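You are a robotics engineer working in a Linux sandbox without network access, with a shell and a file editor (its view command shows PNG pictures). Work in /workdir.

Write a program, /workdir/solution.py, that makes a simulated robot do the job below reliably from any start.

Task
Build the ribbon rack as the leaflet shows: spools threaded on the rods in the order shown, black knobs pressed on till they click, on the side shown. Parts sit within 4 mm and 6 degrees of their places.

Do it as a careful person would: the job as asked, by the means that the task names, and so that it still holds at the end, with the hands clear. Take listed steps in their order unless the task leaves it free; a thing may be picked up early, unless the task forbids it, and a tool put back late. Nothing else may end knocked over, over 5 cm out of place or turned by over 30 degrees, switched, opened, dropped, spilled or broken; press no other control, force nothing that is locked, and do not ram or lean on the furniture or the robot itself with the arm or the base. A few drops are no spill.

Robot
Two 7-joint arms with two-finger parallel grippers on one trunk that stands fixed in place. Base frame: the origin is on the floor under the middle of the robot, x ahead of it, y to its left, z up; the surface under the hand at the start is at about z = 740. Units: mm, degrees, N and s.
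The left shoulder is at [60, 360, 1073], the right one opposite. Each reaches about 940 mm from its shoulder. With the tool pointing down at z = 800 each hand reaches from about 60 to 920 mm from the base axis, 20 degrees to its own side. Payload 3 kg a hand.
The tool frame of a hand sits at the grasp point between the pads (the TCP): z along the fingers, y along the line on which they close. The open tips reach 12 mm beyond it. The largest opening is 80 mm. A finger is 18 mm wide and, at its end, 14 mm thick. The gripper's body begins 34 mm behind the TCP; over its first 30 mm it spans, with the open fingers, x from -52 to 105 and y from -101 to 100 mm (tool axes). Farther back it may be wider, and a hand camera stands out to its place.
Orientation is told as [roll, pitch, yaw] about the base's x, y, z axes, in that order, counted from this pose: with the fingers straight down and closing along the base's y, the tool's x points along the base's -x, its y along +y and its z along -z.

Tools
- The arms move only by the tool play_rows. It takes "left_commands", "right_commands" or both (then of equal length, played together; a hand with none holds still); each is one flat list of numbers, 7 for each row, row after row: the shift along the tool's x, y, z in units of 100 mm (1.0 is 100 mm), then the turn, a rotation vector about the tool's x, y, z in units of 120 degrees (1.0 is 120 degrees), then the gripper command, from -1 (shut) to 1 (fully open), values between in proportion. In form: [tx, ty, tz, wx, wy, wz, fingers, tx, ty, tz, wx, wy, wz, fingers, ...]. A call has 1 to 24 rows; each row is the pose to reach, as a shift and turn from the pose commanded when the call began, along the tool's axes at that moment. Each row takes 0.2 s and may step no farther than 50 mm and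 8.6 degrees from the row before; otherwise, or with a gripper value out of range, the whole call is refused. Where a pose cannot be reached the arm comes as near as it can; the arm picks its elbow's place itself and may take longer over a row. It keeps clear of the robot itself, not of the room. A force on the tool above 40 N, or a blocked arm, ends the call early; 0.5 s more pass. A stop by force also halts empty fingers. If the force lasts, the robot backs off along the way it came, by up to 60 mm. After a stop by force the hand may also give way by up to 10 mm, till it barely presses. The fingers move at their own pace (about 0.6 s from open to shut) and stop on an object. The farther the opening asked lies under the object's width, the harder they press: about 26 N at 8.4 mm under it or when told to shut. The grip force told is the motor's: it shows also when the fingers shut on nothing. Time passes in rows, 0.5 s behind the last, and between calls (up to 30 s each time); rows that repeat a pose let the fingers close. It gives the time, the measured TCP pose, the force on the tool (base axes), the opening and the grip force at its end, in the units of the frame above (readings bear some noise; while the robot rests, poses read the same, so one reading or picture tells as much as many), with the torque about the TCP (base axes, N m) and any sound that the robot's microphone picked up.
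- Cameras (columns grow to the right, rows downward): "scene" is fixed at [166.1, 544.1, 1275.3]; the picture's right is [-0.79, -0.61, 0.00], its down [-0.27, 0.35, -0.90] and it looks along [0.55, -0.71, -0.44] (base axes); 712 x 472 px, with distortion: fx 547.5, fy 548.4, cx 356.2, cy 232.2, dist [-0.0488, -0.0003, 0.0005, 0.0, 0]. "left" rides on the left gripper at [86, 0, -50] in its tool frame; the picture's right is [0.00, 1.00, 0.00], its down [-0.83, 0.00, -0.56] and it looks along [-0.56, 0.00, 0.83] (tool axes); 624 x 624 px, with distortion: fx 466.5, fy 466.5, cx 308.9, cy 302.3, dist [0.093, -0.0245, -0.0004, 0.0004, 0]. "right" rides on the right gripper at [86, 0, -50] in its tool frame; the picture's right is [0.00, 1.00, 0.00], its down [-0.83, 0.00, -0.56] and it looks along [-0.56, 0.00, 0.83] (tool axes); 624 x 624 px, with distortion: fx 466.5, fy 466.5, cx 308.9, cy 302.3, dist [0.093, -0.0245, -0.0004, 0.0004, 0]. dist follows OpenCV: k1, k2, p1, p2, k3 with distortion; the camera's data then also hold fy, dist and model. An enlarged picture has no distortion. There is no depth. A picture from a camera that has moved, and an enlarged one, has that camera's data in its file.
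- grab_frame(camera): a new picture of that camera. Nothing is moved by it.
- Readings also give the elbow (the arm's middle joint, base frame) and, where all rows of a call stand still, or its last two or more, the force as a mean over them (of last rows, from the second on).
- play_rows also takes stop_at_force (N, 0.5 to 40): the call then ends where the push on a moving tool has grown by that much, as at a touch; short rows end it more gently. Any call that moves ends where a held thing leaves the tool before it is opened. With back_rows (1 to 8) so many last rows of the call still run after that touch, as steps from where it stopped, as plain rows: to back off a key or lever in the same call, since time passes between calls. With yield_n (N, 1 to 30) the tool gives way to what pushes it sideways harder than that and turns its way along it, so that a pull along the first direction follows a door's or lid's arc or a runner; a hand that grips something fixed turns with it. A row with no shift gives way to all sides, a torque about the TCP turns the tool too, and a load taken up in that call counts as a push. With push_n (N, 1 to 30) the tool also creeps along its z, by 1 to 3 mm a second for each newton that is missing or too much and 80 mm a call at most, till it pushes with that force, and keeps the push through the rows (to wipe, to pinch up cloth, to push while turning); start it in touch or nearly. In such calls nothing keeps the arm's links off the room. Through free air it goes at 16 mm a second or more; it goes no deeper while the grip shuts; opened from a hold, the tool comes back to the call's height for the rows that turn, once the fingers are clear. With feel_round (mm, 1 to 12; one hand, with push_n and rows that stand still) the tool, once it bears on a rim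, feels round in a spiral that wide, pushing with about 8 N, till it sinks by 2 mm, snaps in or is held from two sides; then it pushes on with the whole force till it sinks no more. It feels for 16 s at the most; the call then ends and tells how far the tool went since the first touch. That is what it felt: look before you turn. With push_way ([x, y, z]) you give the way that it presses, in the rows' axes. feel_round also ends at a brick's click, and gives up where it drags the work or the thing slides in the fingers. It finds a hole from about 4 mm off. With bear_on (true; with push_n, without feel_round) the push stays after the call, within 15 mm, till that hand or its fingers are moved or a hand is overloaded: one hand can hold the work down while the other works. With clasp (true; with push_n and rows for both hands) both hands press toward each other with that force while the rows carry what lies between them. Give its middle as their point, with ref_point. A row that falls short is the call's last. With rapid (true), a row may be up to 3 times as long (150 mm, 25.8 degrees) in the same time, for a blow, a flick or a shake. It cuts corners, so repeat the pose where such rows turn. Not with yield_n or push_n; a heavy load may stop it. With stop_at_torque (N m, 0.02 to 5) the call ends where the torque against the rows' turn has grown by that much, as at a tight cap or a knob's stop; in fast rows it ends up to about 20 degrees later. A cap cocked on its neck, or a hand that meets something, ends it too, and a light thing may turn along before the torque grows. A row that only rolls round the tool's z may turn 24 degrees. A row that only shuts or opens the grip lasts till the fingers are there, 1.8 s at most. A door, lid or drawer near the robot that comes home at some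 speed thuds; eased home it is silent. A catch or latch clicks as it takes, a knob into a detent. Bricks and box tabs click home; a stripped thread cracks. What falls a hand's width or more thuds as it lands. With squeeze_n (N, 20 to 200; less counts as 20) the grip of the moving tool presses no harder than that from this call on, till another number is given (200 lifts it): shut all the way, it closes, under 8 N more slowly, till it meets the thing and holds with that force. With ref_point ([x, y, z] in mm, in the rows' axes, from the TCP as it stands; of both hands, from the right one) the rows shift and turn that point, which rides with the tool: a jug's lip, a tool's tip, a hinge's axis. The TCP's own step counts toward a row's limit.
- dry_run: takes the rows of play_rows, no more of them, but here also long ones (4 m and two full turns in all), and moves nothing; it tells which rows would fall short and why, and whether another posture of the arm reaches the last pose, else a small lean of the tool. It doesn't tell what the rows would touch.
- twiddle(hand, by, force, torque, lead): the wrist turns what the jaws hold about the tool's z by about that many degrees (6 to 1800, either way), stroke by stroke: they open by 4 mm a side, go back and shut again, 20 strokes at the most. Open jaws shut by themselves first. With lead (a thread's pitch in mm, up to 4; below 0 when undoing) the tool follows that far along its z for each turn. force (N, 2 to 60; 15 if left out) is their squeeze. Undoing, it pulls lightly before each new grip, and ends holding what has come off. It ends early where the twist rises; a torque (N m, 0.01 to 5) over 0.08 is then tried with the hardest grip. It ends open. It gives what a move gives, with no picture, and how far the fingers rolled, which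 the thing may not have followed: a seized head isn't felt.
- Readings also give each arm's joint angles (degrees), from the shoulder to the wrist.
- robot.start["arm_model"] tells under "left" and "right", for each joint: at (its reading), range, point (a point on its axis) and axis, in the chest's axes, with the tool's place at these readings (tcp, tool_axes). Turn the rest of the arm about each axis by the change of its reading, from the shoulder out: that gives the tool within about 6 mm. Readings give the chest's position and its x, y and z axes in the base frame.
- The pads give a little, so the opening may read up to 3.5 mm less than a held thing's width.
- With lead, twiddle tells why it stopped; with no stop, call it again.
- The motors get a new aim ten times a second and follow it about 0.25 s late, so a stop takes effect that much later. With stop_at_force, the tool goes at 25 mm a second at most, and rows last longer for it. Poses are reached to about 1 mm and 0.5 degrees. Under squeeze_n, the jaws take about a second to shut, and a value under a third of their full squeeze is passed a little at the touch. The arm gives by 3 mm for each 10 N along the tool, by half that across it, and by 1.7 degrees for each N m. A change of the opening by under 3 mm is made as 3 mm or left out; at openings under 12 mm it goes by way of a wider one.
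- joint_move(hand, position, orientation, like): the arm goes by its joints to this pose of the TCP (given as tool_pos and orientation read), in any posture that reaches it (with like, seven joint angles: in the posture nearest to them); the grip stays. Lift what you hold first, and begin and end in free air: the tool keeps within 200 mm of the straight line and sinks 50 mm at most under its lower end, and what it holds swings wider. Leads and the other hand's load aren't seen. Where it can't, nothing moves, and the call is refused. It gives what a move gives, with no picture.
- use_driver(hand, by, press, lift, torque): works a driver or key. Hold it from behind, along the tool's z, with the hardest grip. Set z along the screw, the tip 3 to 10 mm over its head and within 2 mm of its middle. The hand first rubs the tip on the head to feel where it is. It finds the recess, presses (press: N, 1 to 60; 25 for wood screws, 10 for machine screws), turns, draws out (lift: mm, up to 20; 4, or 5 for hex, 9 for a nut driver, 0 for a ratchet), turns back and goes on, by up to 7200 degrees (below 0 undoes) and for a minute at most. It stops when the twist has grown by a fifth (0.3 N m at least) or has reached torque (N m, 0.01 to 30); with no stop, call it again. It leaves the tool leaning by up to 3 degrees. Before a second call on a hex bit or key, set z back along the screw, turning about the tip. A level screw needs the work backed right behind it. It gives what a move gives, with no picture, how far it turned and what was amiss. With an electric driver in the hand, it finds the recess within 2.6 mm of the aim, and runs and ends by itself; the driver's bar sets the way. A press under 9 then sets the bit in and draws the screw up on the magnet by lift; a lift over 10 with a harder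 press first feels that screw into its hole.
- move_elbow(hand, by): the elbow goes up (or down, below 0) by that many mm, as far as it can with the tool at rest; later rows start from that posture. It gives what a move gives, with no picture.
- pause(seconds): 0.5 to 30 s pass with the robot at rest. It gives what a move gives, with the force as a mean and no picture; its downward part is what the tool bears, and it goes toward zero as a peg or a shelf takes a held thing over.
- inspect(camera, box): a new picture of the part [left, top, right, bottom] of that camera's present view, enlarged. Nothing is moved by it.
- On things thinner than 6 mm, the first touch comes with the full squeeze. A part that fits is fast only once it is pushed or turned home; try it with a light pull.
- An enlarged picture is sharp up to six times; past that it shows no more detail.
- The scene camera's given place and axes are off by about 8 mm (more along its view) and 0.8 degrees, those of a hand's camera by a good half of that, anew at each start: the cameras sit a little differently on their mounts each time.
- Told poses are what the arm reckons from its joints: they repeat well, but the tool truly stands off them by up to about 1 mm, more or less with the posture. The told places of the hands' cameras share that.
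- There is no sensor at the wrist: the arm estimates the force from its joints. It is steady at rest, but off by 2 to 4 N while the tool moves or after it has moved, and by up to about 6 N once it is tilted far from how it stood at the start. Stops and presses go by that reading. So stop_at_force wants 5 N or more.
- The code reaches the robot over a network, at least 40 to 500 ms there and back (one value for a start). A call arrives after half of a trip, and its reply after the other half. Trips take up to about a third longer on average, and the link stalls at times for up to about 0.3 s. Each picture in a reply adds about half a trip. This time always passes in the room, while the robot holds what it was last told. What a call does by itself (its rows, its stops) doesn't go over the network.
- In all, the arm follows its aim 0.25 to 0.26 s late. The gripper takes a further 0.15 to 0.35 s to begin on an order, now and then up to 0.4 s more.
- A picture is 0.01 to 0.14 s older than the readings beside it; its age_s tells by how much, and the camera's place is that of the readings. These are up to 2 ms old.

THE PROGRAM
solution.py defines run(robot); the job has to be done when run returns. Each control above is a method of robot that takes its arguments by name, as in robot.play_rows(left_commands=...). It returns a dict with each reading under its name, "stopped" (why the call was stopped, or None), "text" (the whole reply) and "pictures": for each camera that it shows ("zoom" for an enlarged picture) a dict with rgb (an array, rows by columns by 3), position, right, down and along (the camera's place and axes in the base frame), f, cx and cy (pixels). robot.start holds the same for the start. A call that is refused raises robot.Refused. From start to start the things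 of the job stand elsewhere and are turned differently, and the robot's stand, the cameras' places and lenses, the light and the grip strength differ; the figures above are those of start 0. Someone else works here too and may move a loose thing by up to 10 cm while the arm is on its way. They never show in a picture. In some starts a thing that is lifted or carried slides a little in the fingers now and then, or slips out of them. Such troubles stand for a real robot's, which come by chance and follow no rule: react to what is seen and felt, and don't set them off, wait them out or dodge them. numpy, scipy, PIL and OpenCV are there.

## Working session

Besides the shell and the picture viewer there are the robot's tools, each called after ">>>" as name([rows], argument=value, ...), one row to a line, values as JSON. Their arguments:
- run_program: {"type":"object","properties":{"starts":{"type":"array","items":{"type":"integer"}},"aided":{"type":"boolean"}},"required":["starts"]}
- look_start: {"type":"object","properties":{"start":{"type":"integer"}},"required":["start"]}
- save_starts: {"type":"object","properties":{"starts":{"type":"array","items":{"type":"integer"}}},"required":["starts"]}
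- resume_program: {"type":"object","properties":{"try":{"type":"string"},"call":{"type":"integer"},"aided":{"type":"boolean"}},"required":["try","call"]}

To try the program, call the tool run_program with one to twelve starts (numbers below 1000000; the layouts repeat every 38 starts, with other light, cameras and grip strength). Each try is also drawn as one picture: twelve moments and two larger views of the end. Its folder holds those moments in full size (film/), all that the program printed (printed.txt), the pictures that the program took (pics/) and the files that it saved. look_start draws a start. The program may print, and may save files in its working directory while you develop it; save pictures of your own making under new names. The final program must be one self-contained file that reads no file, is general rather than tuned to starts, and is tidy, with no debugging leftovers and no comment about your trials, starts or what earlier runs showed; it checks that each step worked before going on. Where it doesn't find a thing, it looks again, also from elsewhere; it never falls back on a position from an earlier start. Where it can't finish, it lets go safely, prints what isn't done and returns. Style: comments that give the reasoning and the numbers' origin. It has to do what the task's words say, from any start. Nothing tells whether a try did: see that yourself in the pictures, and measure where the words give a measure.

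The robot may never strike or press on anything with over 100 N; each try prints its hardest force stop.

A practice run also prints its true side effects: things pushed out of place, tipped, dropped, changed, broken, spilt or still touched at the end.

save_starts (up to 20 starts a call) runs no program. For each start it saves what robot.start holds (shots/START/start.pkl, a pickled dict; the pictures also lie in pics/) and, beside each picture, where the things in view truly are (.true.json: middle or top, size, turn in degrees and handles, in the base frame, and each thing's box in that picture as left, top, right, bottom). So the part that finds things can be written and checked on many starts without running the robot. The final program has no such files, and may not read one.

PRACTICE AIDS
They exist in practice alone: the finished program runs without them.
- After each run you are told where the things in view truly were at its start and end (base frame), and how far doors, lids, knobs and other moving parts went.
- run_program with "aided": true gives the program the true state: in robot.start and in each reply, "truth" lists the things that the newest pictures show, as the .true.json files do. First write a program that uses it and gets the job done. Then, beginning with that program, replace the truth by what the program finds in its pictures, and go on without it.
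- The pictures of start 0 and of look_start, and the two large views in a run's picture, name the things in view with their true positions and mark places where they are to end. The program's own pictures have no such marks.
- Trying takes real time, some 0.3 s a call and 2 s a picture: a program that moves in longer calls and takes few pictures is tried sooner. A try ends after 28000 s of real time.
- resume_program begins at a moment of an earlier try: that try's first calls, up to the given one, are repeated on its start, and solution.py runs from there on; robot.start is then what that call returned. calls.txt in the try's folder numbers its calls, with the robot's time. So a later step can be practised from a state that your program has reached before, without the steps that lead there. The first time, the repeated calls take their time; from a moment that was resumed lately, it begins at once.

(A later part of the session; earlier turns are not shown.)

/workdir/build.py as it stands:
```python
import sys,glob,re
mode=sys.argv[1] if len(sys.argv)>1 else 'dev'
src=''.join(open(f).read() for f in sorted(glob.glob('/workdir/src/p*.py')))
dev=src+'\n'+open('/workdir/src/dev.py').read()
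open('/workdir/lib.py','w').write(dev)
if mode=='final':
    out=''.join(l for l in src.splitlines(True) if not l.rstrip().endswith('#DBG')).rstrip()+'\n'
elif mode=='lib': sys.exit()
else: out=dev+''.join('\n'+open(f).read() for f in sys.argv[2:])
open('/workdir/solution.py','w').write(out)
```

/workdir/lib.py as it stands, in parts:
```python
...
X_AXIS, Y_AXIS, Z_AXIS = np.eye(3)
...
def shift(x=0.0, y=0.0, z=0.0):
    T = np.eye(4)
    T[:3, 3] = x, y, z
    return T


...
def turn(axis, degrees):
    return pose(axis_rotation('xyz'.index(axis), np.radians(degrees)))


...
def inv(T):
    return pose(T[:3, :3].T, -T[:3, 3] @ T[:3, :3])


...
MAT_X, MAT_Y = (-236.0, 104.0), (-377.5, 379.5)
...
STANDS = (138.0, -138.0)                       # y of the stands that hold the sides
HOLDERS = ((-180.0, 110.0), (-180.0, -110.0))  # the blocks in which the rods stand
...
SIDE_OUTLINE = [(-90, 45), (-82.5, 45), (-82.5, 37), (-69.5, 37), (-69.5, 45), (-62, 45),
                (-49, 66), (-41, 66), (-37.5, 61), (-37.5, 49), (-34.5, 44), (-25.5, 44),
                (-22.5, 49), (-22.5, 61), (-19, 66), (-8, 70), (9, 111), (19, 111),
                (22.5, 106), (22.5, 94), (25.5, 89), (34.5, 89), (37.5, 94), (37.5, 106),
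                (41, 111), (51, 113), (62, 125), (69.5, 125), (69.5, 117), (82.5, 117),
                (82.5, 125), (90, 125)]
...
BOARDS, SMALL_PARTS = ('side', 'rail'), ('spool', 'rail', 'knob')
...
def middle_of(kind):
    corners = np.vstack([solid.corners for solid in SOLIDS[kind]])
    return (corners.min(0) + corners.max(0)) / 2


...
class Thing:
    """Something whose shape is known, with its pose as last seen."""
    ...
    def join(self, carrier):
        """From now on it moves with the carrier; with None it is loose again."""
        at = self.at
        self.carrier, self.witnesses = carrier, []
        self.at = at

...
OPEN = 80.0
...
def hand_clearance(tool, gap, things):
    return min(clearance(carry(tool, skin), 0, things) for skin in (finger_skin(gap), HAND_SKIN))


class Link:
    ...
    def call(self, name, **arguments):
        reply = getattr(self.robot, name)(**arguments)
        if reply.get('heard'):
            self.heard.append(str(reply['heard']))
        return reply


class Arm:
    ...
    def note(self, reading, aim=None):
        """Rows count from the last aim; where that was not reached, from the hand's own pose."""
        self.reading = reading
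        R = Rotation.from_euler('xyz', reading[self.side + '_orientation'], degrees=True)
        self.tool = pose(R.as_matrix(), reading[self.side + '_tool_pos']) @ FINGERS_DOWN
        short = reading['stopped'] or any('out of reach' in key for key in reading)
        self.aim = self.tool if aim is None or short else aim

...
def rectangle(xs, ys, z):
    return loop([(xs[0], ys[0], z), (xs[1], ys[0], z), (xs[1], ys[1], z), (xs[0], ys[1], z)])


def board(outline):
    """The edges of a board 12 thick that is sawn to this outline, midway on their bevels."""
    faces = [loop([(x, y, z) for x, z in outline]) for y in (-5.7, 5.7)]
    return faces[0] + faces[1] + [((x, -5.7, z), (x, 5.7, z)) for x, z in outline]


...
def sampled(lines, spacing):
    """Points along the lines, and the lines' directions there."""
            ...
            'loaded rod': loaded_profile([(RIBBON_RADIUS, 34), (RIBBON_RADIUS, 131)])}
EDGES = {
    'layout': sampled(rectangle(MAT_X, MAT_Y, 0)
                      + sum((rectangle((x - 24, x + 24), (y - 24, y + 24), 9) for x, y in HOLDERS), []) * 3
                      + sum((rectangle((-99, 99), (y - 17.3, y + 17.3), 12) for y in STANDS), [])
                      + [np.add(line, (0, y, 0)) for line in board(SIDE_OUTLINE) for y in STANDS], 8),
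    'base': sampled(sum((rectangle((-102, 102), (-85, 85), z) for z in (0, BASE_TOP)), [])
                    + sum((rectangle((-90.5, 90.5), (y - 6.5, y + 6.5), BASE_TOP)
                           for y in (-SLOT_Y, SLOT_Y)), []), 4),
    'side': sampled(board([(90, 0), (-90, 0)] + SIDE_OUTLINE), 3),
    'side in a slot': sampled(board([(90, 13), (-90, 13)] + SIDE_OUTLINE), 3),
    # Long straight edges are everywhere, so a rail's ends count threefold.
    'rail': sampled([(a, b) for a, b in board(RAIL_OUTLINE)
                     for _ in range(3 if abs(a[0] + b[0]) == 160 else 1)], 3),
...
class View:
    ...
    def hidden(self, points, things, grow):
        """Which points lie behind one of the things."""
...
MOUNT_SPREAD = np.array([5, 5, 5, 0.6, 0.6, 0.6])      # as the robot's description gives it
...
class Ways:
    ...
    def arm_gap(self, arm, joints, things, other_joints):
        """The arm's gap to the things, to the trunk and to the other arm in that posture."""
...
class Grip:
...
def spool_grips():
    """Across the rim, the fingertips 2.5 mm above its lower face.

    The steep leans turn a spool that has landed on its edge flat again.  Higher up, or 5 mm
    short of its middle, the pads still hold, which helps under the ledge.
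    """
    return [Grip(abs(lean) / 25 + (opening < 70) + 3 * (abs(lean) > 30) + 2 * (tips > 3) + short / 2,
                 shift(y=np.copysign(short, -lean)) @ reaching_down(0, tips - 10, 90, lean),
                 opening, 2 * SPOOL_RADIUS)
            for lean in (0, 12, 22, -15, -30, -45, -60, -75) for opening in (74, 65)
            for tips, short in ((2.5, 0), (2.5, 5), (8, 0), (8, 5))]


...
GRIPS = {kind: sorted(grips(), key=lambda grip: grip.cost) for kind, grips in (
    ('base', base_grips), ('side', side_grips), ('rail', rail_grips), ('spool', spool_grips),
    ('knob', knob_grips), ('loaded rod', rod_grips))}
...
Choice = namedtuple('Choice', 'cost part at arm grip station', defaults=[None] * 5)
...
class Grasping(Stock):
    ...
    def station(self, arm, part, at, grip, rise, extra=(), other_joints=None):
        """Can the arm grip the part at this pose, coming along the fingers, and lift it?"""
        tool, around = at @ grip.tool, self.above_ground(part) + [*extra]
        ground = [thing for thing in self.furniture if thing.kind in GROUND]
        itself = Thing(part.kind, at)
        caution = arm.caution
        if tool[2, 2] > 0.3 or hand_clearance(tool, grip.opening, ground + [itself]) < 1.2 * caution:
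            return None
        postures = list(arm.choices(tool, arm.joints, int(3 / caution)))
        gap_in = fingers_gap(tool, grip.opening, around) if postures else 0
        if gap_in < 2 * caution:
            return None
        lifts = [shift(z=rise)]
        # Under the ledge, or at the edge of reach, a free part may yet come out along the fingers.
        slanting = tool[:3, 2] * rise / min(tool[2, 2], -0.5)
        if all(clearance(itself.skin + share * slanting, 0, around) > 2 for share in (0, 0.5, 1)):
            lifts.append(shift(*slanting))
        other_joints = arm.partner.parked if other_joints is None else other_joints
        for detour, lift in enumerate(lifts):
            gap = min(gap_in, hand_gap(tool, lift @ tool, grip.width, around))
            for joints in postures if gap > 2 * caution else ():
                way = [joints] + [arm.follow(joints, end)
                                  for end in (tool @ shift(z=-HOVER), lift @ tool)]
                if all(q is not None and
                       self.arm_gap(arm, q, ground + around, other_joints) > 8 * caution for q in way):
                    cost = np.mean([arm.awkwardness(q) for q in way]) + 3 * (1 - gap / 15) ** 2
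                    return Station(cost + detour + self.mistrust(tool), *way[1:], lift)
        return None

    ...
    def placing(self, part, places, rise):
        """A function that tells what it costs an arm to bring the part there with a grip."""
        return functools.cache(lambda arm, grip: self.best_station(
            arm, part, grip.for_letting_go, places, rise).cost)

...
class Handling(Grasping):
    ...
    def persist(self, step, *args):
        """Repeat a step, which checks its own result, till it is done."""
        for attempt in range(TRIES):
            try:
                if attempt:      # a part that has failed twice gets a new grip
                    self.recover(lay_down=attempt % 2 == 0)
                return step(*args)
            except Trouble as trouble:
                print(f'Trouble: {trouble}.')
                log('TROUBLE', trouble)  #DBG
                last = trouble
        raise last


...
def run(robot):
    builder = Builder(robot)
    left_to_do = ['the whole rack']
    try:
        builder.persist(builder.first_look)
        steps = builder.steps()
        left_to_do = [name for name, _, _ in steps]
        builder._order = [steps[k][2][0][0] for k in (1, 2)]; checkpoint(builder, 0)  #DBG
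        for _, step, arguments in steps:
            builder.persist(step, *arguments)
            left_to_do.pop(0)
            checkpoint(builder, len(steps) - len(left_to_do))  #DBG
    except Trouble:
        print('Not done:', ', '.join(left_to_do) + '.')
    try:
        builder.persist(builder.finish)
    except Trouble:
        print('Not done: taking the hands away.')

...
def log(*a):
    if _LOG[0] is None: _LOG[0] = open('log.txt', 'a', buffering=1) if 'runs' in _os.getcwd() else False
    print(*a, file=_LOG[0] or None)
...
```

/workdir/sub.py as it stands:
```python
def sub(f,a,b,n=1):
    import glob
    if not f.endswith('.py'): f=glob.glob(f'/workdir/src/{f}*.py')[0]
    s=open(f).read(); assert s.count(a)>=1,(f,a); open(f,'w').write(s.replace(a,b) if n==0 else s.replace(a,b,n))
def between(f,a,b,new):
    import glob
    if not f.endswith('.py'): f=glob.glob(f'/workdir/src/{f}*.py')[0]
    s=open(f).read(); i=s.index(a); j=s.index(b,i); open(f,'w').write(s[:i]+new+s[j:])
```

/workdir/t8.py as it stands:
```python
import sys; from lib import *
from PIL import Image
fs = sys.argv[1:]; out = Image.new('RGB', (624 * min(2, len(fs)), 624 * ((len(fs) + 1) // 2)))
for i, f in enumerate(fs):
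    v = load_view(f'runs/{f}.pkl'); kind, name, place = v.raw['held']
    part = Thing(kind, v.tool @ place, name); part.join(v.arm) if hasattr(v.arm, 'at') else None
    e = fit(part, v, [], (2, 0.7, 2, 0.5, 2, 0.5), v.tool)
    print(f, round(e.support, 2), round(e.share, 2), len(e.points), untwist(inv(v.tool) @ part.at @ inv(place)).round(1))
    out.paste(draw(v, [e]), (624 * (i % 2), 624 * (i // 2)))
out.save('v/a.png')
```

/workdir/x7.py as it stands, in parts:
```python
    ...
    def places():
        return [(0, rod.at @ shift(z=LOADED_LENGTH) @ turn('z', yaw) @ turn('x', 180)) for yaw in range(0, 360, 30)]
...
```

```bash
cd /workdir && cat src/p1_geometry.py; sed -n 124,300p src/p3_arm.py
```

```text
"""Builds the ribbon rack of the leaflet with two arms and their hand cameras.

The leaflet's steps: 1 the base, 2 two sides into its slots, 3 two cross rails
into the sides' seats, 4 the upper rod, 5 the lower rod.  Each rod is threaded
where it stands in its holder, closed with a black knob, and laid in the notches
with the knob on the right, seen from the rack's low end.

Every step goes the same way: find the part by fitting its edges to a picture,
choose a grip that the arm can make at both ends of the way without touching
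anything, look at how the part lies in the fingers, set it in by feel, and look
at the result.  Units are mm, degrees and N; a pose is a 4 x 4 matrix.
"""
import functools
import itertools
from collections import namedtuple
from dataclasses import dataclass, replace

import cv2
import numpy as np
from scipy.sparse.csgraph import dijkstra
from scipy.spatial import ConvexHull
from scipy.spatial.transform import Rotation


class Trouble(Exception):
    """An attempt went wrong; the caller may look again and retry."""


# --------------------------------------------------------------------------
# Poses and convex solids
# --------------------------------------------------------------------------

X_AXIS, Y_AXIS, Z_AXIS = np.eye(3)
FINGERS_DOWN = np.diag([-1.0, 1.0, -1.0, 1.0])      # the tool at orientation [0, 0, 0]


def unit(v):
    return v / (np.linalg.norm(v, axis=-1, keepdims=True) + 1e-12)


def shift(x=0.0, y=0.0, z=0.0):
    T = np.eye(4)
    T[:3, 3] = x, y, z
    return T


def axis_rotation(axis, angle):
    """Rotation matrices about the x, y or z axis (0, 1, 2), for one angle or many (radians)."""
    i, j = (axis + 1) % 3, (axis + 2) % 3
    R = np.zeros(np.shape(angle) + (3, 3))
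    R[..., axis, axis] = 1
    R[..., i, i] = R[..., j, j] = np.cos(angle)
    R[..., j, i] = np.sin(angle)
    R[..., i, j] = -R[..., j, i]
    return R


def pose(R, p=(0, 0, 0)):
    T = shift(*p)
    T[:3, :3] = R
    return T


def turn(axis, degrees):
    return pose(axis_rotation('xyz'.index(axis), np.radians(degrees)))


def twist(six):
    """The pose made of a shift and a rotation vector in degrees."""
    return pose(Rotation.from_rotvec(six[3:6], degrees=True).as_matrix(), six[:3])


def untwist(T):
    return np.r_[T[:3, 3], Rotation.from_matrix(T[:3, :3]).as_rotvec(degrees=True)]


def inv(T):
    return pose(T[:3, :3].T, -T[:3, 3] @ T[:3, :3])


def carry(T, points):
    return np.asarray(points, float) @ T[:3, :3].T + T[:3, 3]


def raised(T, height):
    return shift(z=height) @ T


def blend(start, goal, share):
    return start @ twist(share * untwist(inv(start) @ goal))


def heading(v):
    return float(np.degrees(np.arctan2(v[1], v[0])))


def angle_between(a, b):
    return np.degrees(np.arccos(np.clip(unit(a) @ unit(b), -1, 1)))


def wrap(degrees, period=360):
    return (degrees + period / 2) % period - period / 2


def flat_pose(x, y, z, yaw):
    return shift(x, y, z) @ turn('z', yaw)


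def roll_pitch_yaw(tool):
    """The tool's orientation as the robot tells it."""
    yaw = heading(-tool[:3, 0])
    R = turn('z', -yaw) @ tool @ FINGERS_DOWN
    return [heading((R[1, 1], -R[1, 2])), heading((R[0, 0], -R[2, 0])), yaw]


def axis_pose(p, axis):
    """A pose at p whose z is the given axis and whose x is level."""
    z = unit(np.asarray(axis, float))
    x = unit(np.cross(Z_AXIS, z)) if abs(z[2]) < 0.9999 else unit(X_AXIS - z[0] * z)
    return pose(np.c_[x, np.cross(z, x), z], p)


def hand_pose(p, yaw, lean=0.0):
    """Fingers down at p, the camera behind them as seen along yaw.

    A positive lean swings the fingers forward, which lowers the camera.
    """
    return flat_pose(*p, yaw) @ turn('y', -lean) @ FINGERS_DOWN


def box(xs, ys, zs):
    return np.array(list(itertools.product(xs, ys, zs)), float)


def ring(radius, z, count=16):
    a = np.arange(count) * 2 * np.pi / count
    return np.c_[radius * np.cos(a), radius * np.sin(a), np.full(count, float(z))]


def lathe(*profile):
    return np.vstack([ring(r, z) for r, z in profile])


class Solid:
    """The convex hull of some points, kept as the planes that bound it."""

    def __init__(self, corners):
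        hull = ConvexHull(corners)
        self.corners, self.faces = np.asarray(corners, float), hull.simplices
        planes = np.unique(hull.equations.round(5) + 0.0, axis=0)
        self.normals, self.offsets = planes[:, :3], planes[:, 3]
        self.middle = (self.corners.min(0) + self.corners.max(0)) / 2
        self.radius = np.linalg.norm(self.corners - self.middle, axis=1).max()

    def distance(self, points):
        """How far the points lie outside; near an edge this errs on the small side."""
        return (self.normals @ points.T + self.offsets[:, None]).max(0)

    def blocks(self, eye, points, grow=0.0):
        """Which of the lines from the eye to the points pass through the solid."""
        start = self.normals @ eye + self.offsets - grow
        rate = (points - eye) @ self.normals.T + 1e-9
        at = -start / rate
        enter = np.where(rate < 0, at, 0).max(1)
        leave = np.where(rate > 0, at, 1).min(1)
        return np.maximum(enter, 0) < np.minimum(leave, 1)

    def tops(self, at, places):
        """The solid's height at these (x, y) when it has this pose; -inf beside it."""
        normals = self.normals @ at[:3, :3].T
        upward = normals[:, 2] + 1e-9
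        bounds = (normals @ at[:3, 3] - self.offsets - places @ normals[:, :2].T) / upward
        top, bottom = bounds[..., upward > 0].min(-1), bounds[..., upward < 0].max(-1)
        return np.where(top > bottom, top, -np.inf)

    def skin(self, spacing):
        """Points that cover the surface about so far apart."""
        found = [self.corners]
        for a, b, c in self.corners[self.faces]:
            n = int(2 * max(map(np.linalg.norm, (a - b, b - c, c - a))) / spacing) + 1
            i, j = np.triu_indices(n + 1)
            found.append(a + np.outer(i, b - a) / n + np.outer(j - i, c - a) / n)
        found = np.vstack(found)
        first = np.unique(np.round(found / spacing), axis=0, return_index=True)[1]
        return np.vstack([self.corners, found[first]])



    def links(self, joints):
        """The tool's pose, and each joint's frame and a point on its axis."""
        frames, R = [], np.eye(3)
        for i, angle in enumerate(np.radians(joints * self.signs)):
            R = R @ axis_rotation(1 if i % 2 else 2, angle)
            frames.append(R)
        elbow = self.shoulder + frames[2] @ UPPER_ARM
        wrist = elbow + frames[3] @ FOREARM
        tcp = wrist + frames[5] @ WRIST_TO_TCP
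        return pose(R, tcp), frames, np.array([self.shoulder] * 3 + [elbow, wrist, wrist, tcp])

    def balls(self, joints):
        """Balls (centres, radii) that cover the arm and, last, the hand."""
        tool, frames, points = self.links(joints)
        elbow, wrist = points[3], points[4]
        # The forearm's last third is a plate on the wrist's inner side, and a handle stands
        # off the flange.
        plate = [(0, -y * self.outward, z, radius) for y, z, radius in (
            (20, -180, 62), (65, -120, 52), (75, -60, 52), (75, 0, 55), (0, 0, 60))]
        parts = [(elbow, frames[3], [(0, 0, 0, 80), (-82, 0, 60, 65), (-82, 0, 140, 62)]),
                 (wrist, frames[4], plate),
                 (tool[:3, 3], tool[:3, :3], [(0, 0, -140, 50), (0, 0, -180, 50), (0, 0, -220, 54),
                                              (0, 0, -245, 50), (0, -65, -135, 32)]),
                 (tool[:3, 3], tool[:3, :3], [(0, -60, -80, 65), (0, 60, -80, 65), (0, 0, -80, 65),
                                              (80, 0, -70, 40), (0, 0, -10, 65)])]
        centres = np.vstack([p + np.array(balls)[:, :3] @ R.T for p, R, balls in parts])
        return centres, np.concatenate([np.array(balls)[:, 3] for _, _, balls in parts])

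    def within_limits(self, joints):
        return ((joints > self.limits[:, 0] + 4 * self.caution).all(-1)
                & (joints < self.limits[:, 1] - 4 * self.caution).all(-1)
                & (joints[..., 3] > STRETCHED + 11 * self.caution))

    def awkwardness(self, joints):
        """Low for an upright elbow, far from the joints' ends and from singular postures."""
        def short(value, wanted):
            return np.clip(1 - value / wanted, 0, None) ** 2
        room = np.minimum(joints - self.limits[:, 0], self.limits[:, 1] - joints)
        return (4 * short(room, 25).sum(-1) + 4 * short(joints[..., 3] - STRETCHED, 35)
                + 4 * short(np.abs(joints[..., 5]), 30)
                + (joints[..., 2] / 70) ** 2 + (joints[..., 4] / 160) ** 2)

    def postures(self, tool):
        """All postures that reach the pose, the least awkward first.

        With the last joint fixed the wrist's place is known, which gives the elbow's bend;
        the other joints follow in closed form, in two ways each for wrist and shoulder.
        """
        q7 = np.radians(np.arange(*self.limits[6], 1.5)) * self.signs[6]
        R6 = tool[:3, :3] @ axis_rotation(2, -q7)
        reach = tool[:3, 3] - R6 @ WRIST_TO_TCP - self.shoulder
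        upper, fore = np.linalg.norm(UPPER_ARM), np.linalg.norm(FOREARM)
        straight = np.radians(angle_between(UPPER_ARM, FOREARM))
        with np.errstate(invalid='ignore'):
            q4 = straight + np.arccos(((reach ** 2).sum(1) - upper ** 2 - fore ** 2) / (2 * upper * fore))
            in4 = axis_rotation(1, -q4) @ UPPER_ARM + FOREARM
            in6 = np.einsum('nji,nj->ni', R6, reach)
            first = np.arcsin(-in6[:, 1] / in4[:, 0])
        found = []
        for q5, flip in itertools.product((first, np.pi - first), (1, -1)):
            q6 = np.arctan2(in4[:, 0] * np.cos(q5), in4[:, 2]) - np.arctan2(in6[:, 0], in6[:, 2])
            R3 = R6 @ axis_rotation(1, -q6) @ axis_rotation(2, -q5) @ axis_rotation(1, -q4)
            q1 = np.arctan2(flip * R3[:, 1, 2], flip * R3[:, 0, 2])
            q2 = flip * np.arccos(np.clip(R3[:, 2, 2], -1, 1))
            q3 = np.arctan2(flip * R3[:, 2, 1], -flip * R3[:, 2, 0])
            found.append(np.c_[wrap(np.degrees(np.c_[q1, q2, q3, q4, q5, q6])), np.degrees(q7)])
        found = np.vstack(found) * self.signs
        found = found[self.within_limits(found)]
        return found[np.argsort(self.awkwardness(found))]

    def posture_over(self, y):
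        """A resting posture: the hand at this y, drawn back above the bench's front edge."""
        return self.postures(hand_pose((450, y, 1030), 0))[0]

    def choices(self, tool, near, count=5):
        """A few postures for the pose that differ well, easy ones near the given one first."""
        found = self.postures(tool)
        found = found[np.argsort(self.awkwardness(found) + (((found - near) / 150) ** 2).sum(1))]
        for _ in range(count):
            if len(found):
                yield found[0]
                found = found[np.abs(found - found[0]).max(1) > 20]

    def follow(self, joints, goal):
        """The posture in which straight rows from these joints arrive, or None.

        The robot's own solver moves the joints about as little as it can, and so does this.
        """
        for _ in range(40):
            tool, frames, points = self.links(joints)
            error = untwist(inv(tool) @ goal)
            size = max(np.linalg.norm(error[:3]) / 30, np.linalg.norm(error[3:]) / 8)
            if size < 0.005:
                return joints if self.within_limits(joints) else None
            axes = np.array([R[:, 1 if i % 2 else 2] for i, R in enumerate(frames)])
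            axes *= self.signs[:, None]
            rates = np.c_[np.radians(np.cross(axes, tool[:3, 3] - points)) @ tool[:3, :3],
                          axes @ tool[:3, :3]]
            step = np.linalg.lstsq(rates.T, error / max(size, 1), rcond=None)[0]
            joints = joints + step / max(np.abs(step).max() / 10, 1)
        return None

    # ---- moves

    def rows(self, poses, **options):
        """One call that leads through the poses.  Returns why it stopped early, or None."""
        ways = np.array([untwist(inv(self.aim) @ T) for T in poses]) / np.repeat([100, 120], 3)
        rows = np.c_[ways, np.full(len(ways), 2 * self.asked_gap / OPEN - 1)]
        commands = {self.side + '_commands': rows.ravel().tolist()}
        self.note(self.robot.call('play_rows', **commands, **options), poses[-1])
        log('  rows', self.side, self.tool[:3, 3].round(1), 'err', untwist(inv(poses[-1]) @ self.tool).round(1), 'F', np.array(self.reading[self.side + '_force']), 'gap', self.gap, self.joints.round().astype(int), options or '', extras(self.reading))  #DBG
        self.check_grip()
        return self.reading['stopped']

    def play(self, goal, step=45.0, turn_step=8.0, rest=0, **options):
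        """Straight rows to a pose, and so many that rest there.  Returns as rows does."""
        while True:
            start, before = self.aim, self.tool
            length, angle = np.linalg.norm(untwist(inv(start) @ goal).reshape(2, 3), axis=1)
            count = int(max(length / step, angle / turn_step)) + 1
            poses = [blend(start, goal, k / count) for k in range(1, min(count, 24 - rest) + 1)]
            stopped = self.rows(poses + poses[-1:] * rest, **options)
            if stopped or len(poses) == count:
                return stopped
            if np.abs(untwist(inv(before) @ self.tool)).max() < 1:
                return 'out of reach'

    def glide(self, goal, **options):
        """A straight move that is meant to touch nothing."""
        stopped = self.play(goal, **options)
        if stopped or np.linalg.norm(self.tool[:3, 3] - goal[:3, 3]) > 5:
            raise Trouble(f'the {self.side} hand did not get through: {stopped or "out of reach"}')

    def set_fingers(self, gap):
        """Only the fingers move; such a row lasts till they are there."""
        self.asked_gap = float(np.clip(gap, 0, OPEN))
        self.note(self.robot.call(
            'play_rows', **{self.side + '_commands': [0.0] * 6 + [2 * self.asked_gap / OPEN - 1]}), self.aim)
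        log('  fingers', self.side, gap, '->', self.gap, 'grip', self.reading[self.side + '_grasp_force'], 'F', np.array(self.reading[self.side + '_force']), extras(self.reading))  #DBG

    def wait(self, seconds):
        self.note(self.robot.call('pause', seconds=seconds), self.aim)

    def look(self):
        """A picture from the hand's camera; an enlarged one is free of distortion."""
        reply = self.robot.call('inspect', camera=self.side, box=[0, 0, 624, 624])
        picture = reply['pictures']['zoom']
        # The camera's told pose is finer than the tool's, but stands off it by a fixed bit.
        axes = Rotation.from_matrix(np.c_[picture['right'], picture['down'], picture['along']])
        seen = pose(axes.as_matrix(), picture['position']) @ inv(CAMERA)
        self.offsets.append(seen[:3, 3] - self.reading[self.side + '_tool_pos'])
        self.tool = shift(*-np.median(self.offsets, 0)) @ seen
        save_view(self, reply)  #DBG
        return View(self, picture)

    def swing(self, joints):
        """A move by the joints to a posture.  Tells whether the robot took it on."""
        tool = self.links(joints)[0]
        try:
            self.note(self.robot.call(
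                'joint_move', hand=self.side, position=tool[:3, 3].tolist(),
                orientation=roll_pitch_yaw(tool), like=joints.tolist()), tool)
        except self.robot.Refused:
            log('  swing REFUSED', self.side, joints.round())  #DBG
            return False
        log('  swing', self.side, self.tool[:3, 3].round(1), 'err', untwist(inv(tool) @ self.tool).round(1), 'gap', self.gap, self.joints.round().astype(int), 'dq', np.abs(self.joints - joints).max().round(1), 't', self.reading['t'], extras(self.reading))  #DBG
        self.check_grip()
        if self.reading['stopped']:
            raise Trouble(f'the {self.side} arm was stopped: {self.reading["stopped"]}')
        return True
```

```bash
cd /workdir && sed -n 330,440p src/p4_vision.py; cat src/p5_ways.py
```

```text
    return fit_views(thing, [view], others, spread, frame)[0]


class Plan:
    """A view redrawn from above at one level, over the part of the bench that it shows."""
    CELL = 1.5

    def __init__(self, view, level, known=()):
        eye = view.pose[:3, 3]
        coarse = np.stack(np.meshgrid(np.arange(400, 940, 3.0), np.arange(-640, 560, 3.0), [level],
                                      indexing='ij'), -1)[:, :, 0]
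        # What is known already is left out, down to the mat.
        deep = eye + (coarse - eye) * (eye[2] - MAT_Z) / (eye[2] - level)
        clear = view.shows(deep.reshape(-1, 3), known).reshape(coarse.shape[:2])
        left, top, width, height = cv2.boundingRect(cv2.dilate(np.uint8(clear), np.ones((21, 21))))
        part = slice(top, top + max(height, 1)), slice(left, left + max(width, 1))
        self.clear = clear[part].repeat(2, 0).repeat(2, 1)
        cells = np.dstack([*np.indices(self.clear.shape), np.zeros(self.clear.shape)])
        self.points = coarse[top, left] + self.CELL * cells
        pixels_per_cell = self.CELL * view.f / abs(eye[2] - level)
        self.image = view.colours(view.project(self.points),
                                  cv2.GaussianBlur(view.image, (0, 0), 0.3 * pixels_per_cell))

    def likely_places(self, kind, top, yaws, count):
        """Where the edges of a thing's upper face, at this height in its frame, fit best.

        An edge is written as a complex number with twice its direction, so that a plain
        correlation rewards edges that run the right way and punishes those across.
        """
        field = edge_field(self.image).conj() * self.clear      # a plan's x counts rows
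        field = cv2.GaussianBlur(np.float32(np.dstack([field.real, field.imag])), (0, 0), 0.8)
        points, directions = EDGES[kind]
        upper = np.abs(points[:, 2] - top) < (7 if kind == 'layout' else 0.1)
        half = int(np.hypot(*points[:, :2].T).max() / self.CELL) + 2
        merits = []
        for yaw in yaws:
            R = turn('z', yaw)
            at = np.rint(carry(R, points[upper])[:, :2] / self.CELL).astype(int) + half
            way = (carry(R, directions[upper])[:, :2] @ [1, 1j]) ** 2
            pattern = np.zeros((2 * half + 1, 2 * half + 1, 2), np.float32)
            np.add.at(pattern, tuple(at.T), np.c_[way.real, way.imag] / upper.sum())
            merits.append(sum(cv2.filter2D(field[..., k], -1, pattern[..., k],
                                           borderType=cv2.BORDER_CONSTANT) for k in (0, 1)))
        merit, turns = np.max(merits, 0), np.argmax(merits, 0)
        peaks = np.argwhere((merit == cv2.dilate(merit, np.ones((13, 13)))) & (merit > 0.05))
        peaks = sorted(map(tuple, peaks), key=lambda peak: -merit[peak])[:count]
        return [flat_pose(*(self.points[peak] - [0, 0, top]), yaws[turns[peak]]) for peak in peaks]

    def dark_spots(self):
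        """The middles of dark patches that are wide enough for a knob, the widest first."""
        brightness = self.image.max(2)
        dark = np.uint8(self.clear & (brightness < 0.68 * np.median(brightness)))
        width = cv2.GaussianBlur(cv2.distanceTransform(dark, cv2.DIST_L2, 3), (0, 0), 2) * self.CELL
        spots = []
        while width.max() > 4:
            peak = np.unravel_index(width.argmax(), width.shape)
            spots.append(self.points[peak])
            width[np.linalg.norm(self.points - spots[-1], axis=2) < 26] = 0
        return spots


class Relief:
    """The heights of the known things around a point: the ground that a part may have fallen on."""
    CELL, INNER, BORDER = 5.0, 26, 21      # 130 mm each way, and half a side's length beyond

    def __init__(self, centre, things):
        half = self.INNER + self.BORDER
        places = centre[:2] + self.CELL * (np.dstack(np.indices((2 * half + 1,) * 2)) - half)
        self.heights = np.max([solid.tops(thing.at, places)
                               for thing in things for solid in thing.solids], 0)
        self.centre = centre
        self.places = places[self.BORDER:-self.BORDER, self.BORDER:-self.BORDER]

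    def landings(self, skin):
        """For each place, where the origin of these points stops if they sink straight down."""
        skin = skin[np.argsort(skin[:, 2])]
        cells = np.rint(skin[:, :2] / self.CELL).astype(int) + self.BORDER
        lowest = np.unique(cells // 2, axis=0, return_index=True)[1]
        size = len(self.places)
        heights = np.max([self.heights[i:i + size, j:j + size] - z
                          for (i, j), z in zip(cells[lowest], skin[lowest, 2])], 0)
        return np.dstack([self.places, heights])

    def likely_poses(self, view, kind, attitudes, count):
        """The poses in which a part that has landed here best accounts for the view's edges."""
        maps = view.edge_maps()
        camera = inv(view.pose)
        best, poses = np.full(self.places.shape[:2], -np.inf), np.zeros(self.places.shape[:2] + (4, 4))
        for attitude in attitudes:
            T = attitude @ shift(*-middle_of(kind))
            middles = self.landings(carry(T, SKINS[kind]))
            edges = Edges(view, Thing(kind, shift(*self.centre) @ T), [])
            some = slice(None, None, len(edges.points) // 60 + 1)
            ways = np.rint(np.angle(edges.normals[some] @ [1, 1j]) * len(maps) / np.pi).astype(int)
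            local = (np.float32(carry(camera, middles))[:, :, None]
                     + np.float32(carry(T, edges.points[some]) @ camera[:3, :3].T))
            pixels = np.clip(local[..., :2] / local[..., 2:] * view.f + view.centre, 0, view.size - 1)
            merit = maps[ways % len(maps), np.int32(pixels[..., 1]), np.int32(pixels[..., 0])].mean(-1)
            better = merit > best
            best[better], poses[better] = merit[better], T
            poses[better, :3, 3] += middles[better]
        peaks = np.argwhere(best == cv2.dilate(best, np.ones((3, 3))))
        log('   peaks', np.sort(best[tuple(peaks.T)])[::-1][:count])  #DBG
        return [poses[peak] for peak in sorted(map(tuple, peaks), key=lambda peak: -best[peak])[:count]]


# --------------------------------------------------------------------------
# Ways through the room
# --------------------------------------------------------------------------

# Roughly how far the hand travels per degree of each joint.
JOINT_LEVERS = np.array([14, 14, 10, 10, 6, 6, 3])
TRAVEL_GAP = 18.0      # the gap kept on the way, where the way's ends have that much


def camera_pose(target, distance, yaw, slant):
    """The tool's pose that has the camera look at the target, slant degrees off straight down."""
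    T = hand_pose((0, 0, 0), yaw, slant - 34.2)
    return shift(*(target - carry(T @ CAMERA, (0, 0, distance)))) @ T


def is_free(spare, start, goal):
    """Is there room to spare all along the way on which the joints turn evenly?"""
    length, done = np.abs(goal - start) @ JOINT_LEVERS, 0.0
    while done < length:
        room = spare(start + (goal - start) * done / length)
        if room < 0:
            return False
        done += room + 10
    return True


def shortest_way(stops, passable):
    """The way from stop 0 to stop 1, or None.  Only stretches that it would use are checked."""
    lengths = np.abs(np.array(stops)[:, None] - stops) @ JOINT_LEVERS + 150
    while True:
        before = dijkstra(lengths, indices=1, return_predecessors=True)[1]
        if before[0] < 0:
            return None
        way = [0]
        while way[-1] != 1:
            way.append(before[way[-1]])
        blocked = next((ends for ends in zip(way, way[1:]) if not passable(*sorted(ends))), None)
        if blocked is None:
            return [stops[i] for i in way[1:]]
        lengths[blocked] = lengths[blocked[::-1]] = np.inf


class Ways:
    """Knows what stands where, and takes the arms past it."""

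    def __init__(self, robot):
        self.robot = Link(robot)
        self.arms = left, right = Arm(self.robot, 'left'), Arm(self.robot, 'right')
        left.partner, right.partner = right, left
        self.parts = []
        # Till the mat is seen, keep clear of the room wherever the robot may stand in it.
        self.furniture = [Thing(kind, flat_pose(725, y, MAT_Z, 0))
                          for y in (-150, 70) for kind in ('room', 'unseen')]
        self.bad_ground = []      # where a part that fell would be hard to get back
        self.lane = []            # points that lead between those places
        self.random = np.random.default_rng(0)

    def things(self, *but):
        """All that stands or lies in the room."""
        return [thing for thing in self.furniture + self.parts
                if thing not in but and thing.carrier not in self.arms]

    def obstacles(self, arm):
        other = arm.partner
        return self.things() + other.hand + ([other.held] if other.held else [])

    def arm_gap(self, arm, joints, things, other_joints):
        """The arm's gap to the things, to the trunk and to the other arm in that posture."""
        centres, radii = arm.balls(joints)
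        its_centres, its_radii = arm.partner.balls(other_joints)
        between = np.linalg.norm(centres[:, None] - its_centres, axis=2)
        between -= radii[:, None] + its_radii
        links, hand = slice(0, -HAND_BALLS), slice(-HAND_BALLS, None)
        between[hand, hand] = np.inf      # balls are too coarse for two hands that meet
        return min(clearance(centres[links], radii[links], things), between.min(),
                   (centres[hand, 0] - radii[hand]).min() - TRUNK_FRONT)

    def gap_at(self, arm, joints, things):
        """The gap around the arm, its hand and what that holds."""
        tool = arm.links(joints)[0]
        gap = min(self.arm_gap(arm, joints, things, arm.partner.joints),
                  hand_clearance(tool, arm.gap, things))
        if arm.held:
            gap = min(gap, clearance(carry(tool @ arm.held.place, SKINS[arm.held.kind]), 0, things))
        return gap

    def route(self, arm, goal, zones, rounds):
        """Postures that lead to the goal without the hand passing over the zones, or None.

        It tries the direct way, then ways over the top, then some rounds of random detours.
        """
        things, start = self.obstacles(arm), arm.joints

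        def gaps(joints):
            tcp = arm.links(joints)[0][None, :3, 3]
            return np.array([self.gap_at(arm, joints, things)]
                            + [clearance(tcp, 0, [zone], 100) for zone in zones])

        least = np.minimum([TRAVEL_GAP] + [0] * len(zones), np.minimum(gaps(start), gaps(goal)) - 3)

        def spare(joints):
            return (gaps(joints) - least).min()

        def lifts(joints):
            tool, high = arm.links(joints)[0], max(arm.links(q)[0][2, 3] for q in (start, goal))
            poses = [shift(-back, aside * arm.outward, up) @ tool for back, aside, up in (
                (0, 0, 60), (30, 0, 130), (60, 0, 200), (120, 0, 120), (140, 0, 250), (0, 130, 40))]
            poses += [pose(tool[:3, :3], (*point[:2], high + up))
                      for point in (self.lane if zones else ()) for up in (0, 45)]
            return [q for q in (arm.follow(joints, T) for T in poses) if q is not None]

        if is_free(spare, start, goal):
            return [goal]
        stops, more = [start, goal], lifts(start) + lifts(goal) + lifts((start + goal) / 2)
        passable = functools.cache(lambda i, j: is_free(spare, stops[i], stops[j]))
        for _ in range(rounds + 1):
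            stops += [q for q in more if arm.within_limits(q) and spare(q) > 0]
            way = shortest_way(stops, passable)
            if way:
                return way
            mixes = self.random.dirichlet([0.6, 0.6, 0.4], 12) @ [start, goal, arm.parked]
            more = mixes + self.random.normal(0, 12, mixes.shape)
        return None

    def travel(self, arm, goal):
        """Take the arm to a posture; with a part in the hand, over good ground if that can be."""
        way = (arm.held and self.route(arm, goal, self.bad_ground, 0)
               or self.route(arm, goal, [], 16))
        if not way:
            raise Trouble(f'no free way for the {arm.side} arm')
        for stop in way:
            start = arm.joints
            # In short stretches joint_move has no cause to leave the way that was checked.
            count = int(np.abs(stop - start) @ JOINT_LEVERS / 1500) + 1
            for k in range(1, count + 1):
                joints = start + (stop - start) * k / count
                if np.abs(joints - arm.joints).max() > 0.5 and not arm.swing(joints):
                    self.creep(arm, joints)

    def creep(self, arm, goal):
        """Trace a way by straight rows; joint_move refuses some ends near the edge of reach."""
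        start, things = arm.joints, self.obstacles(arm)
        count = int(np.abs(goal - start) @ JOINT_LEVERS / 250) + 1
        for k in range(1, count + 1):
            tool = arm.links(start + (goal - start) * k / count)[0]
            joints = arm.follow(arm.joints, tool)
            if joints is None or self.gap_at(arm, joints, things) < 2:
                raise Trouble(f'the {arm.side} arm finds no way on')
            arm.glide(tool, step=25)

    def get_clear(self, arm):
        """Draw the hand back, or lift what it holds, if it is close to something."""
        things = self.obstacles(arm)
        best, way = min(self.gap_at(arm, arm.joints, things), 12), None
        for length in (15, 30, 50, 75):
            lifted, drawn = raised(arm.tool, length), arm.tool @ shift(z=-length)
            for goal in [lifted] if arm.held else [drawn, lifted]:
                joints = arm.follow(arm.joints, goal)
                gap = -np.inf if joints is None else min(self.gap_at(arm, joints, things), 12)
                if gap > best:
                    best, way = gap, goal
        if way is not None:
            arm.play(way, step=15, stop_at_force=20)

    def free_posture(self, arm, tool):
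        """A posture for this pose that touches nothing and is near the present one, or None."""
        things = self.obstacles(arm)
        for joints in arm.choices(tool, arm.joints):
            if self.gap_at(arm, joints, things) > 10:
                return joints
        return None

    def go_to(self, arm, poses):
        """Go to the first of these poses that can be reached.  Tells whether there was one."""
        if not arm.partner.held:
            self.park(arm.partner)
        for tool in poses:
            joints = self.free_posture(arm, tool)
            if joints is not None:
                self.travel(arm, joints)
                return True
        return False

    def park(self, arm):
        if np.abs(arm.joints - arm.parked).max() > 10:
            self.travel(arm, arm.parked)
```

```bash
cd /workdir && python build.py final && awk 'length>100 {print FILENAME":"FNR": "length": "$0}' solution.py; wc -l solution.py; python - <<'E'
import ast, re, collections
src = open('solution.py').read(); tree = ast.parse(src)
names = collections.Counter(re.findall(r'[A-Za-z_]\w*', src))
for node in ast.walk(tree):
    if isinstance(node, (ast.FunctionDef, ast.ClassDef)) and names[node.name] < 2: print('unused def', node.name)
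    if isinstance(node, ast.Name) and isinstance(node.ctx, ast.Store) and names[node.id] < 2: print('unused var', node.id, node.lineno)
    if isinstance(node, ast.Attribute) and isinstance(node.ctx, ast.Store) and names[node.attr] < 2: print('unused attr', node.attr, node.lineno)
for f in ast.walk(tree):
    if isinstance(f, ast.FunctionDef):
        loads = {n.id for n in ast.walk(f) if isinstance(n, ast.Name) and isinstance(n.ctx, ast.Load)}
        stores = {n.id for n in ast.walk(f) if isinstance(n, ast.Name) and isinstance(n.ctx, ast.Store)} | {a.arg for a in f.args.args}
        u = stores - loads - {'_', 'self'}
        if u: print('unused local', f.name, u)
print(re.findall(r'\blog\(|checkpoint|truth|DBG|save_view', src))
E
```

```text
solution.py:297: 101:     T = turn('y', 90 * (kind in ('knob', 'loaded rod'))) @ turn('x', roll) @ shift(*-middle_of(kind))
solution.py:540: 106:             q4 = straight + np.arccos(((reach ** 2).sum(1) - upper ** 2 - fore ** 2) / (2 * upper * fore))
solution.py:622: 109:             'play_rows', **{self.side + '_commands': [0.0] * 6 + [2 * self.asked_gap / OPEN - 1]}), self.aim)
solution.py:703: 107:                       + sum((rectangle((x - 24, x + 24), (y - 24, y + 24), 9) for x, y in HOLDERS), []) * 3
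solution.py:705: 102:                       + [np.add(line, (0, y, 0)) for line in board(SIDE_OUTLINE) for y in STANDS], 8),
solution.py:824: 101:         keep &= ~(own & view.hidden(world - rays, [thing], -0.45 if thing.kind in BOARDS else -0.15))
solution.py:863: 104:         lines = self.pixels[:, None] + self.normals[:, None] * np.arange(-reach - 1, reach + 2)[:, None]
solution.py:868: 103:         step -= 0.5 * np.linalg.norm(left - right, axis=2)[:, 1:-1]     # an edge that runs another way
solution.py:879: 104:         self.found = self.pixels + self.normals * (offsets[best[1]] + np.clip(fine, -0.5, 0.5))[:, None]
solution.py:921: 101:     spread = np.concatenate([guess.spread for guess in guesses] + [MOUNT_SPREAD] * (arm is not None))
solution.py:959: 101:         merit = soft[np.arange(len(soft)), at].mean(1) - 0.004 * ((moves / guess.spread) ** 2).sum(1)
solution.py:1069: 103:         best, poses = np.full(self.places.shape[:2], -np.inf), np.zeros(self.places.shape[:2] + (4, 4))
solution.py:1078: 102:             pixels = np.clip(local[..., :2] / local[..., 2:] * view.f + view.centre, 0, view.size - 1)
solution.py:1079: 103:             merit = maps[ways % len(maps), np.int32(pixels[..., 1]), np.int32(pixels[..., 0])].mean(-1)
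solution.py:1084: 104:         return [poses[peak] for peak in sorted(map(tuple, peaks), key=lambda peak: -best[peak])[:count]]
solution.py:1747: 101:     return [Grip(abs(lean) / 25 + (opening < 70) + 3 * (abs(lean) > 30) + 2 * (tips > 3) + short / 2,
solution.py:1869: 101:         if tool[2, 2] > 0.3 or hand_clearance(tool, grip.opening, ground + [itself]) < 1.2 * caution:
solution.py:1887: 103:                        self.arm_gap(arm, q, ground + around, other_joints) > 8 * caution for q in way):
solution.py:1959: 101:                     total = own + grip.cost + placing(taker, grip) + (station or Choice(np.inf)).cost
solution.py:2214: 104:             searches = [((0,), (2, 0.7, 1, 0.01, 2, 2)), (range(-40, 21, 10), (6, 0.7, 4, 0.01, 12, 2))]
2713 solution.py
unused var Y_AXIS 33
['log(', 'log(', 'log(']
```

```bash
cd /workdir && python - <<'E'
from sub import *
sub('p1', "X_AXIS, Y_AXIS, Z_AXIS = np.eye(3)", "X_AXIS, Z_AXIS = np.eye(3)[[0, 2]]")
sub('p2', """    T = turn('y', 90 * (kind in ('knob', 'loaded rod'))) @ turn('x', roll) @ shift(*-middle_of(kind))
""", """    pitch = 90 * (kind in ('knob', 'loaded rod'))
    T = turn('y', pitch) @ turn('x', roll) @ shift(*-middle_of(kind))
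""")
sub('p3', """            q4 = straight + np.arccos(((reach ** 2).sum(1) - upper ** 2 - fore ** 2) / (2 * upper * fore))
""", """            cosine = ((reach ** 2).sum(1) - upper ** 2 - fore ** 2) / (2 * upper * fore)
            q4 = straight + np.arccos(cosine)
""")
sub('p3', """        self.note(self.robot.call(
            'play_rows', **{self.side + '_commands': [0.0] * 6 + [2 * self.asked_gap / OPEN - 1]}), self.aim)
""", """        row = [0.0] * 6 + [2 * self.asked_gap / OPEN - 1]
        self.note(self.robot.call('play_rows', **{self.side + '_commands': row}), self.aim)
""")
between('p4', "EDGES = {\n    'layout'", "    'base': sampled(", """EDGES = {
    # Small but telling edges count threefold: the holders', and a rail's ends.
    'layout': sampled(
        rectangle(MAT_X, MAT_Y, 0)
        + sum((rectangle((x - 24, x + 24), (y - 24, y + 24), 9) for x, y in HOLDERS), []) * 3
        + sum((rectangle((-99, 99), (y - 17.3, y + 17.3), 12) for y in STANDS), [])
        + [np.add(line, (0, y, 0)) for line in board(SIDE_OUTLINE) for y in STANDS], 8),
""")
sub('p4', "    # Long straight edges are everywhere, so a rail's ends count threefold.\n", "")
sub('p4', """        keep &= ~(own & view.hidden(world - rays, [thing], -0.45 if thing.kind in BOARDS else -0.15))
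""", """        bevel = 0.45 if thing.kind in BOARDS else 0.15
        keep &= ~(own & view.hidden(world - rays, [thing], -bevel))
""")
sub('p4', """        lines = self.pixels[:, None] + self.normals[:, None] * np.arange(-reach - 1, reach + 2)[:, None]
""", """        offsets = np.arange(-reach - 1, reach + 2)
        lines = self.pixels[:, None] + self.normals[:, None] * offsets[:, None]
""")
sub('p4', """        step -= 0.5 * np.linalg.norm(left - right, axis=2)[:, 1:-1]     # an edge that runs another way
""", """        step -= 0.5 * np.linalg.norm(left - right, axis=2)[:, 1:-1]     # an edge that crosses
""")
sub('p4', """        self.found = self.pixels + self.normals * (offsets[best[1]] + np.clip(fine, -0.5, 0.5))[:, None]
""", """        offset = offsets[best[1]] + np.clip(fine, -0.5, 0.5)
        self.found = self.pixels + self.normals * offset[:, None]
""")
sub('p4', "[guess.spread for guess in guesses] + [MOUNT_SPREAD] * (arm is not None))", "[g.spread for g in guesses] + ([MOUNT_SPREAD] if arm else []))")
sub('p4', """        merit = soft[np.arange(len(soft)), at].mean(1) - 0.004 * ((moves / guess.spread) ** 2).sum(1)
""", """        merit = soft[np.arange(len(soft)), at].mean(1)
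        merit -= 0.004 * ((moves / guess.spread) ** 2).sum(1)
""")
sub('p4', """        camera = inv(view.pose)
        best, poses = np.full(self.places.shape[:2], -np.inf), np.zeros(self.places.shape[:2] + (4, 4))
""", """        camera, grid = inv(view.pose), self.places.shape[:2]
        best, poses = np.full(grid, -np.inf), np.zeros(grid + (4, 4))
""")
sub('p4', """            pixels = np.clip(local[..., :2] / local[..., 2:] * view.f + view.centre, 0, view.size - 1)
            merit = maps[ways % len(maps), np.int32(pixels[..., 1]), np.int32(pixels[..., 0])].mean(-1)
""", """            pixels = local[..., :2] / local[..., 2:] * view.f + view.centre
            pixels = np.int32(np.clip(pixels, 0, view.size - 1))
            merit = maps[ways % len(maps), pixels[..., 1], pixels[..., 0]].mean(-1)
""")
sub('p4', """        return [poses[peak] for peak in sorted(map(tuple, peaks), key=lambda peak: -best[peak])[:count]]
""", """        peaks = sorted(map(tuple, peaks), key=lambda peak: -best[peak])[:count]
        return [poses[peak] for peak in peaks]
""")
sub('p7', """    return [Grip(abs(lean) / 25 + (opening < 70) + 3 * (abs(lean) > 30) + 2 * (tips > 3) + short / 2,
""", """    return [Grip(cost + abs(lean) / 25 + 3 * (abs(lean) > 30) + (opening < 70),
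""")
sub('p7', "for tips, short in ((2.5, 0), (2.5, 5), (8, 0), (8, 5))]", "for cost, tips, short in ((0, 2.5, 0), (2.5, 2.5, 5), (2, 8, 0), (4.5, 8, 5))]")
sub('p7', """        itself = Thing(part.kind, at)
        caution = arm.caution
        if tool[2, 2] > 0.3 or hand_clearance(tool, grip.opening, ground + [itself]) < 1.2 * caution:
""", """        itself, caution = Thing(part.kind, at), arm.caution
        if (tool[2, 2] > 0.3
                or hand_clearance(tool, grip.opening, ground + [itself]) < 1.2 * caution):
""")
sub('p7', """                if all(q is not None and
                       self.arm_gap(arm, q, ground + around, other_joints) > 8 * caution for q in way):
""", """                if all(q is not None
                       and self.arm_gap(arm, q, ground + around, other_joints) > 8 * caution
                       for q in way):
""")
sub('p7', """                    total = own + grip.cost + placing(taker, grip) + (station or Choice(np.inf)).cost
                    if total < best.cost:
""", """                    total = station and own + grip.cost + station.cost + placing(taker, grip)
                    if station and total < best.cost:
""")
sub('p7', """            searches = [((0,), (2, 0.7, 1, 0.01, 2, 2)), (range(-40, 21, 10), (6, 0.7, 4, 0.01, 12, 2))]
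""", """            searches = [((0,), (2, 0.7, 1, 0.01, 2, 2)),
                        (range(-40, 21, 10), (6, 0.7, 4, 0.01, 12, 2))]
""")
sub('p7', "            except Trouble as trouble:\n", "            except (Trouble, self.robot.Refused) as trouble:\n")
sub('p8', """    except Trouble:
        print('Not done:', ', '.join(left_to_do) + '.')
    try:
        builder.persist(builder.finish)
    except Trouble:
        print('Not done: taking the hands away.')""", """    except Exception as reason:      # whatever it is, the hands still have to let go
        log(__import__('traceback').format_exc())  #DBG
        print(f'Not done, since {reason}:', ', '.join(left_to_do) + '.')
    try:
        builder.persist(builder.finish)
    except (Trouble, robot.Refused) as reason:
        print(f'Not done, since {reason}: taking the hands away.')""")
E
python build.py final && awk 'length>100 {print FILENAME":"FNR": "length": "$0}' solution.py; python build.py dev && python -c "
import lib; print(len(lib.GRIPS['spool']), len(lib.GRIPS['rail']))" && sed -n '/^def spool_grips/,/^def knob/p' src/p7_handling.py && python t8.py 054_start13/v003 && timeout 100 python t6.py | head -3; grep -n Y_AXIS src/*.py
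```

```text
64 390
def spool_grips():
    """Across the rim, the fingertips 2.5 mm above its lower face.

    The steep leans turn a spool that has landed on its edge flat again.  Higher up, or 5 mm
    short of its middle, the pads still hold, which helps under the ledge.
    """
    return [Grip(cost + abs(lean) / 25 + 3 * (abs(lean) > 30) + (opening < 70),
                 shift(y=np.copysign(short, -lean)) @ reaching_down(0, tips - 10, 90, lean),
                 opening, 2 * SPOOL_RADIUS)
            for lean in (0, 12, 22, -15, -30, -45, -60, -75) for opening in (74, 65)
            for cost, tips, short in ((0, 2.5, 0), (2.5, 2.5, 5), (2, 8, 0), (4.5, 8, 5))]


def knob_grips():
054_start13/v003 0.57 0.62 184 [-1.1 -0.   0.6 -0.  -1.3  0.4]
050_start13 old []
050_start16 | upper 4.4 right [ 0.  1. 82.] -0.00 o72 | lower 7.6 left [ 0.  1. 82.] -0.00 o72 old ['4.2', '7.6']
050_start19 | upper 4.3 left [ 0.  1. 82.] -0.00 o72 | lower 7.7 right [ 0.  1. 82.] -0.00 o72 old ['4.2', '7.6']Traceback (most recent call last):
  File "/workdir/t6.py", line 18, in <module>
    print(out, 'old', olds, flush=True)
    ~~~~~^^^^^^^^^^^^^^^^^^^^^^^^^^^^^^
BrokenPipeError: [Errno 32] Broken pipe
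Exception ignored on flushing sys.stdout:
BrokenPipeError: [Errno 32] Broken pipe
```

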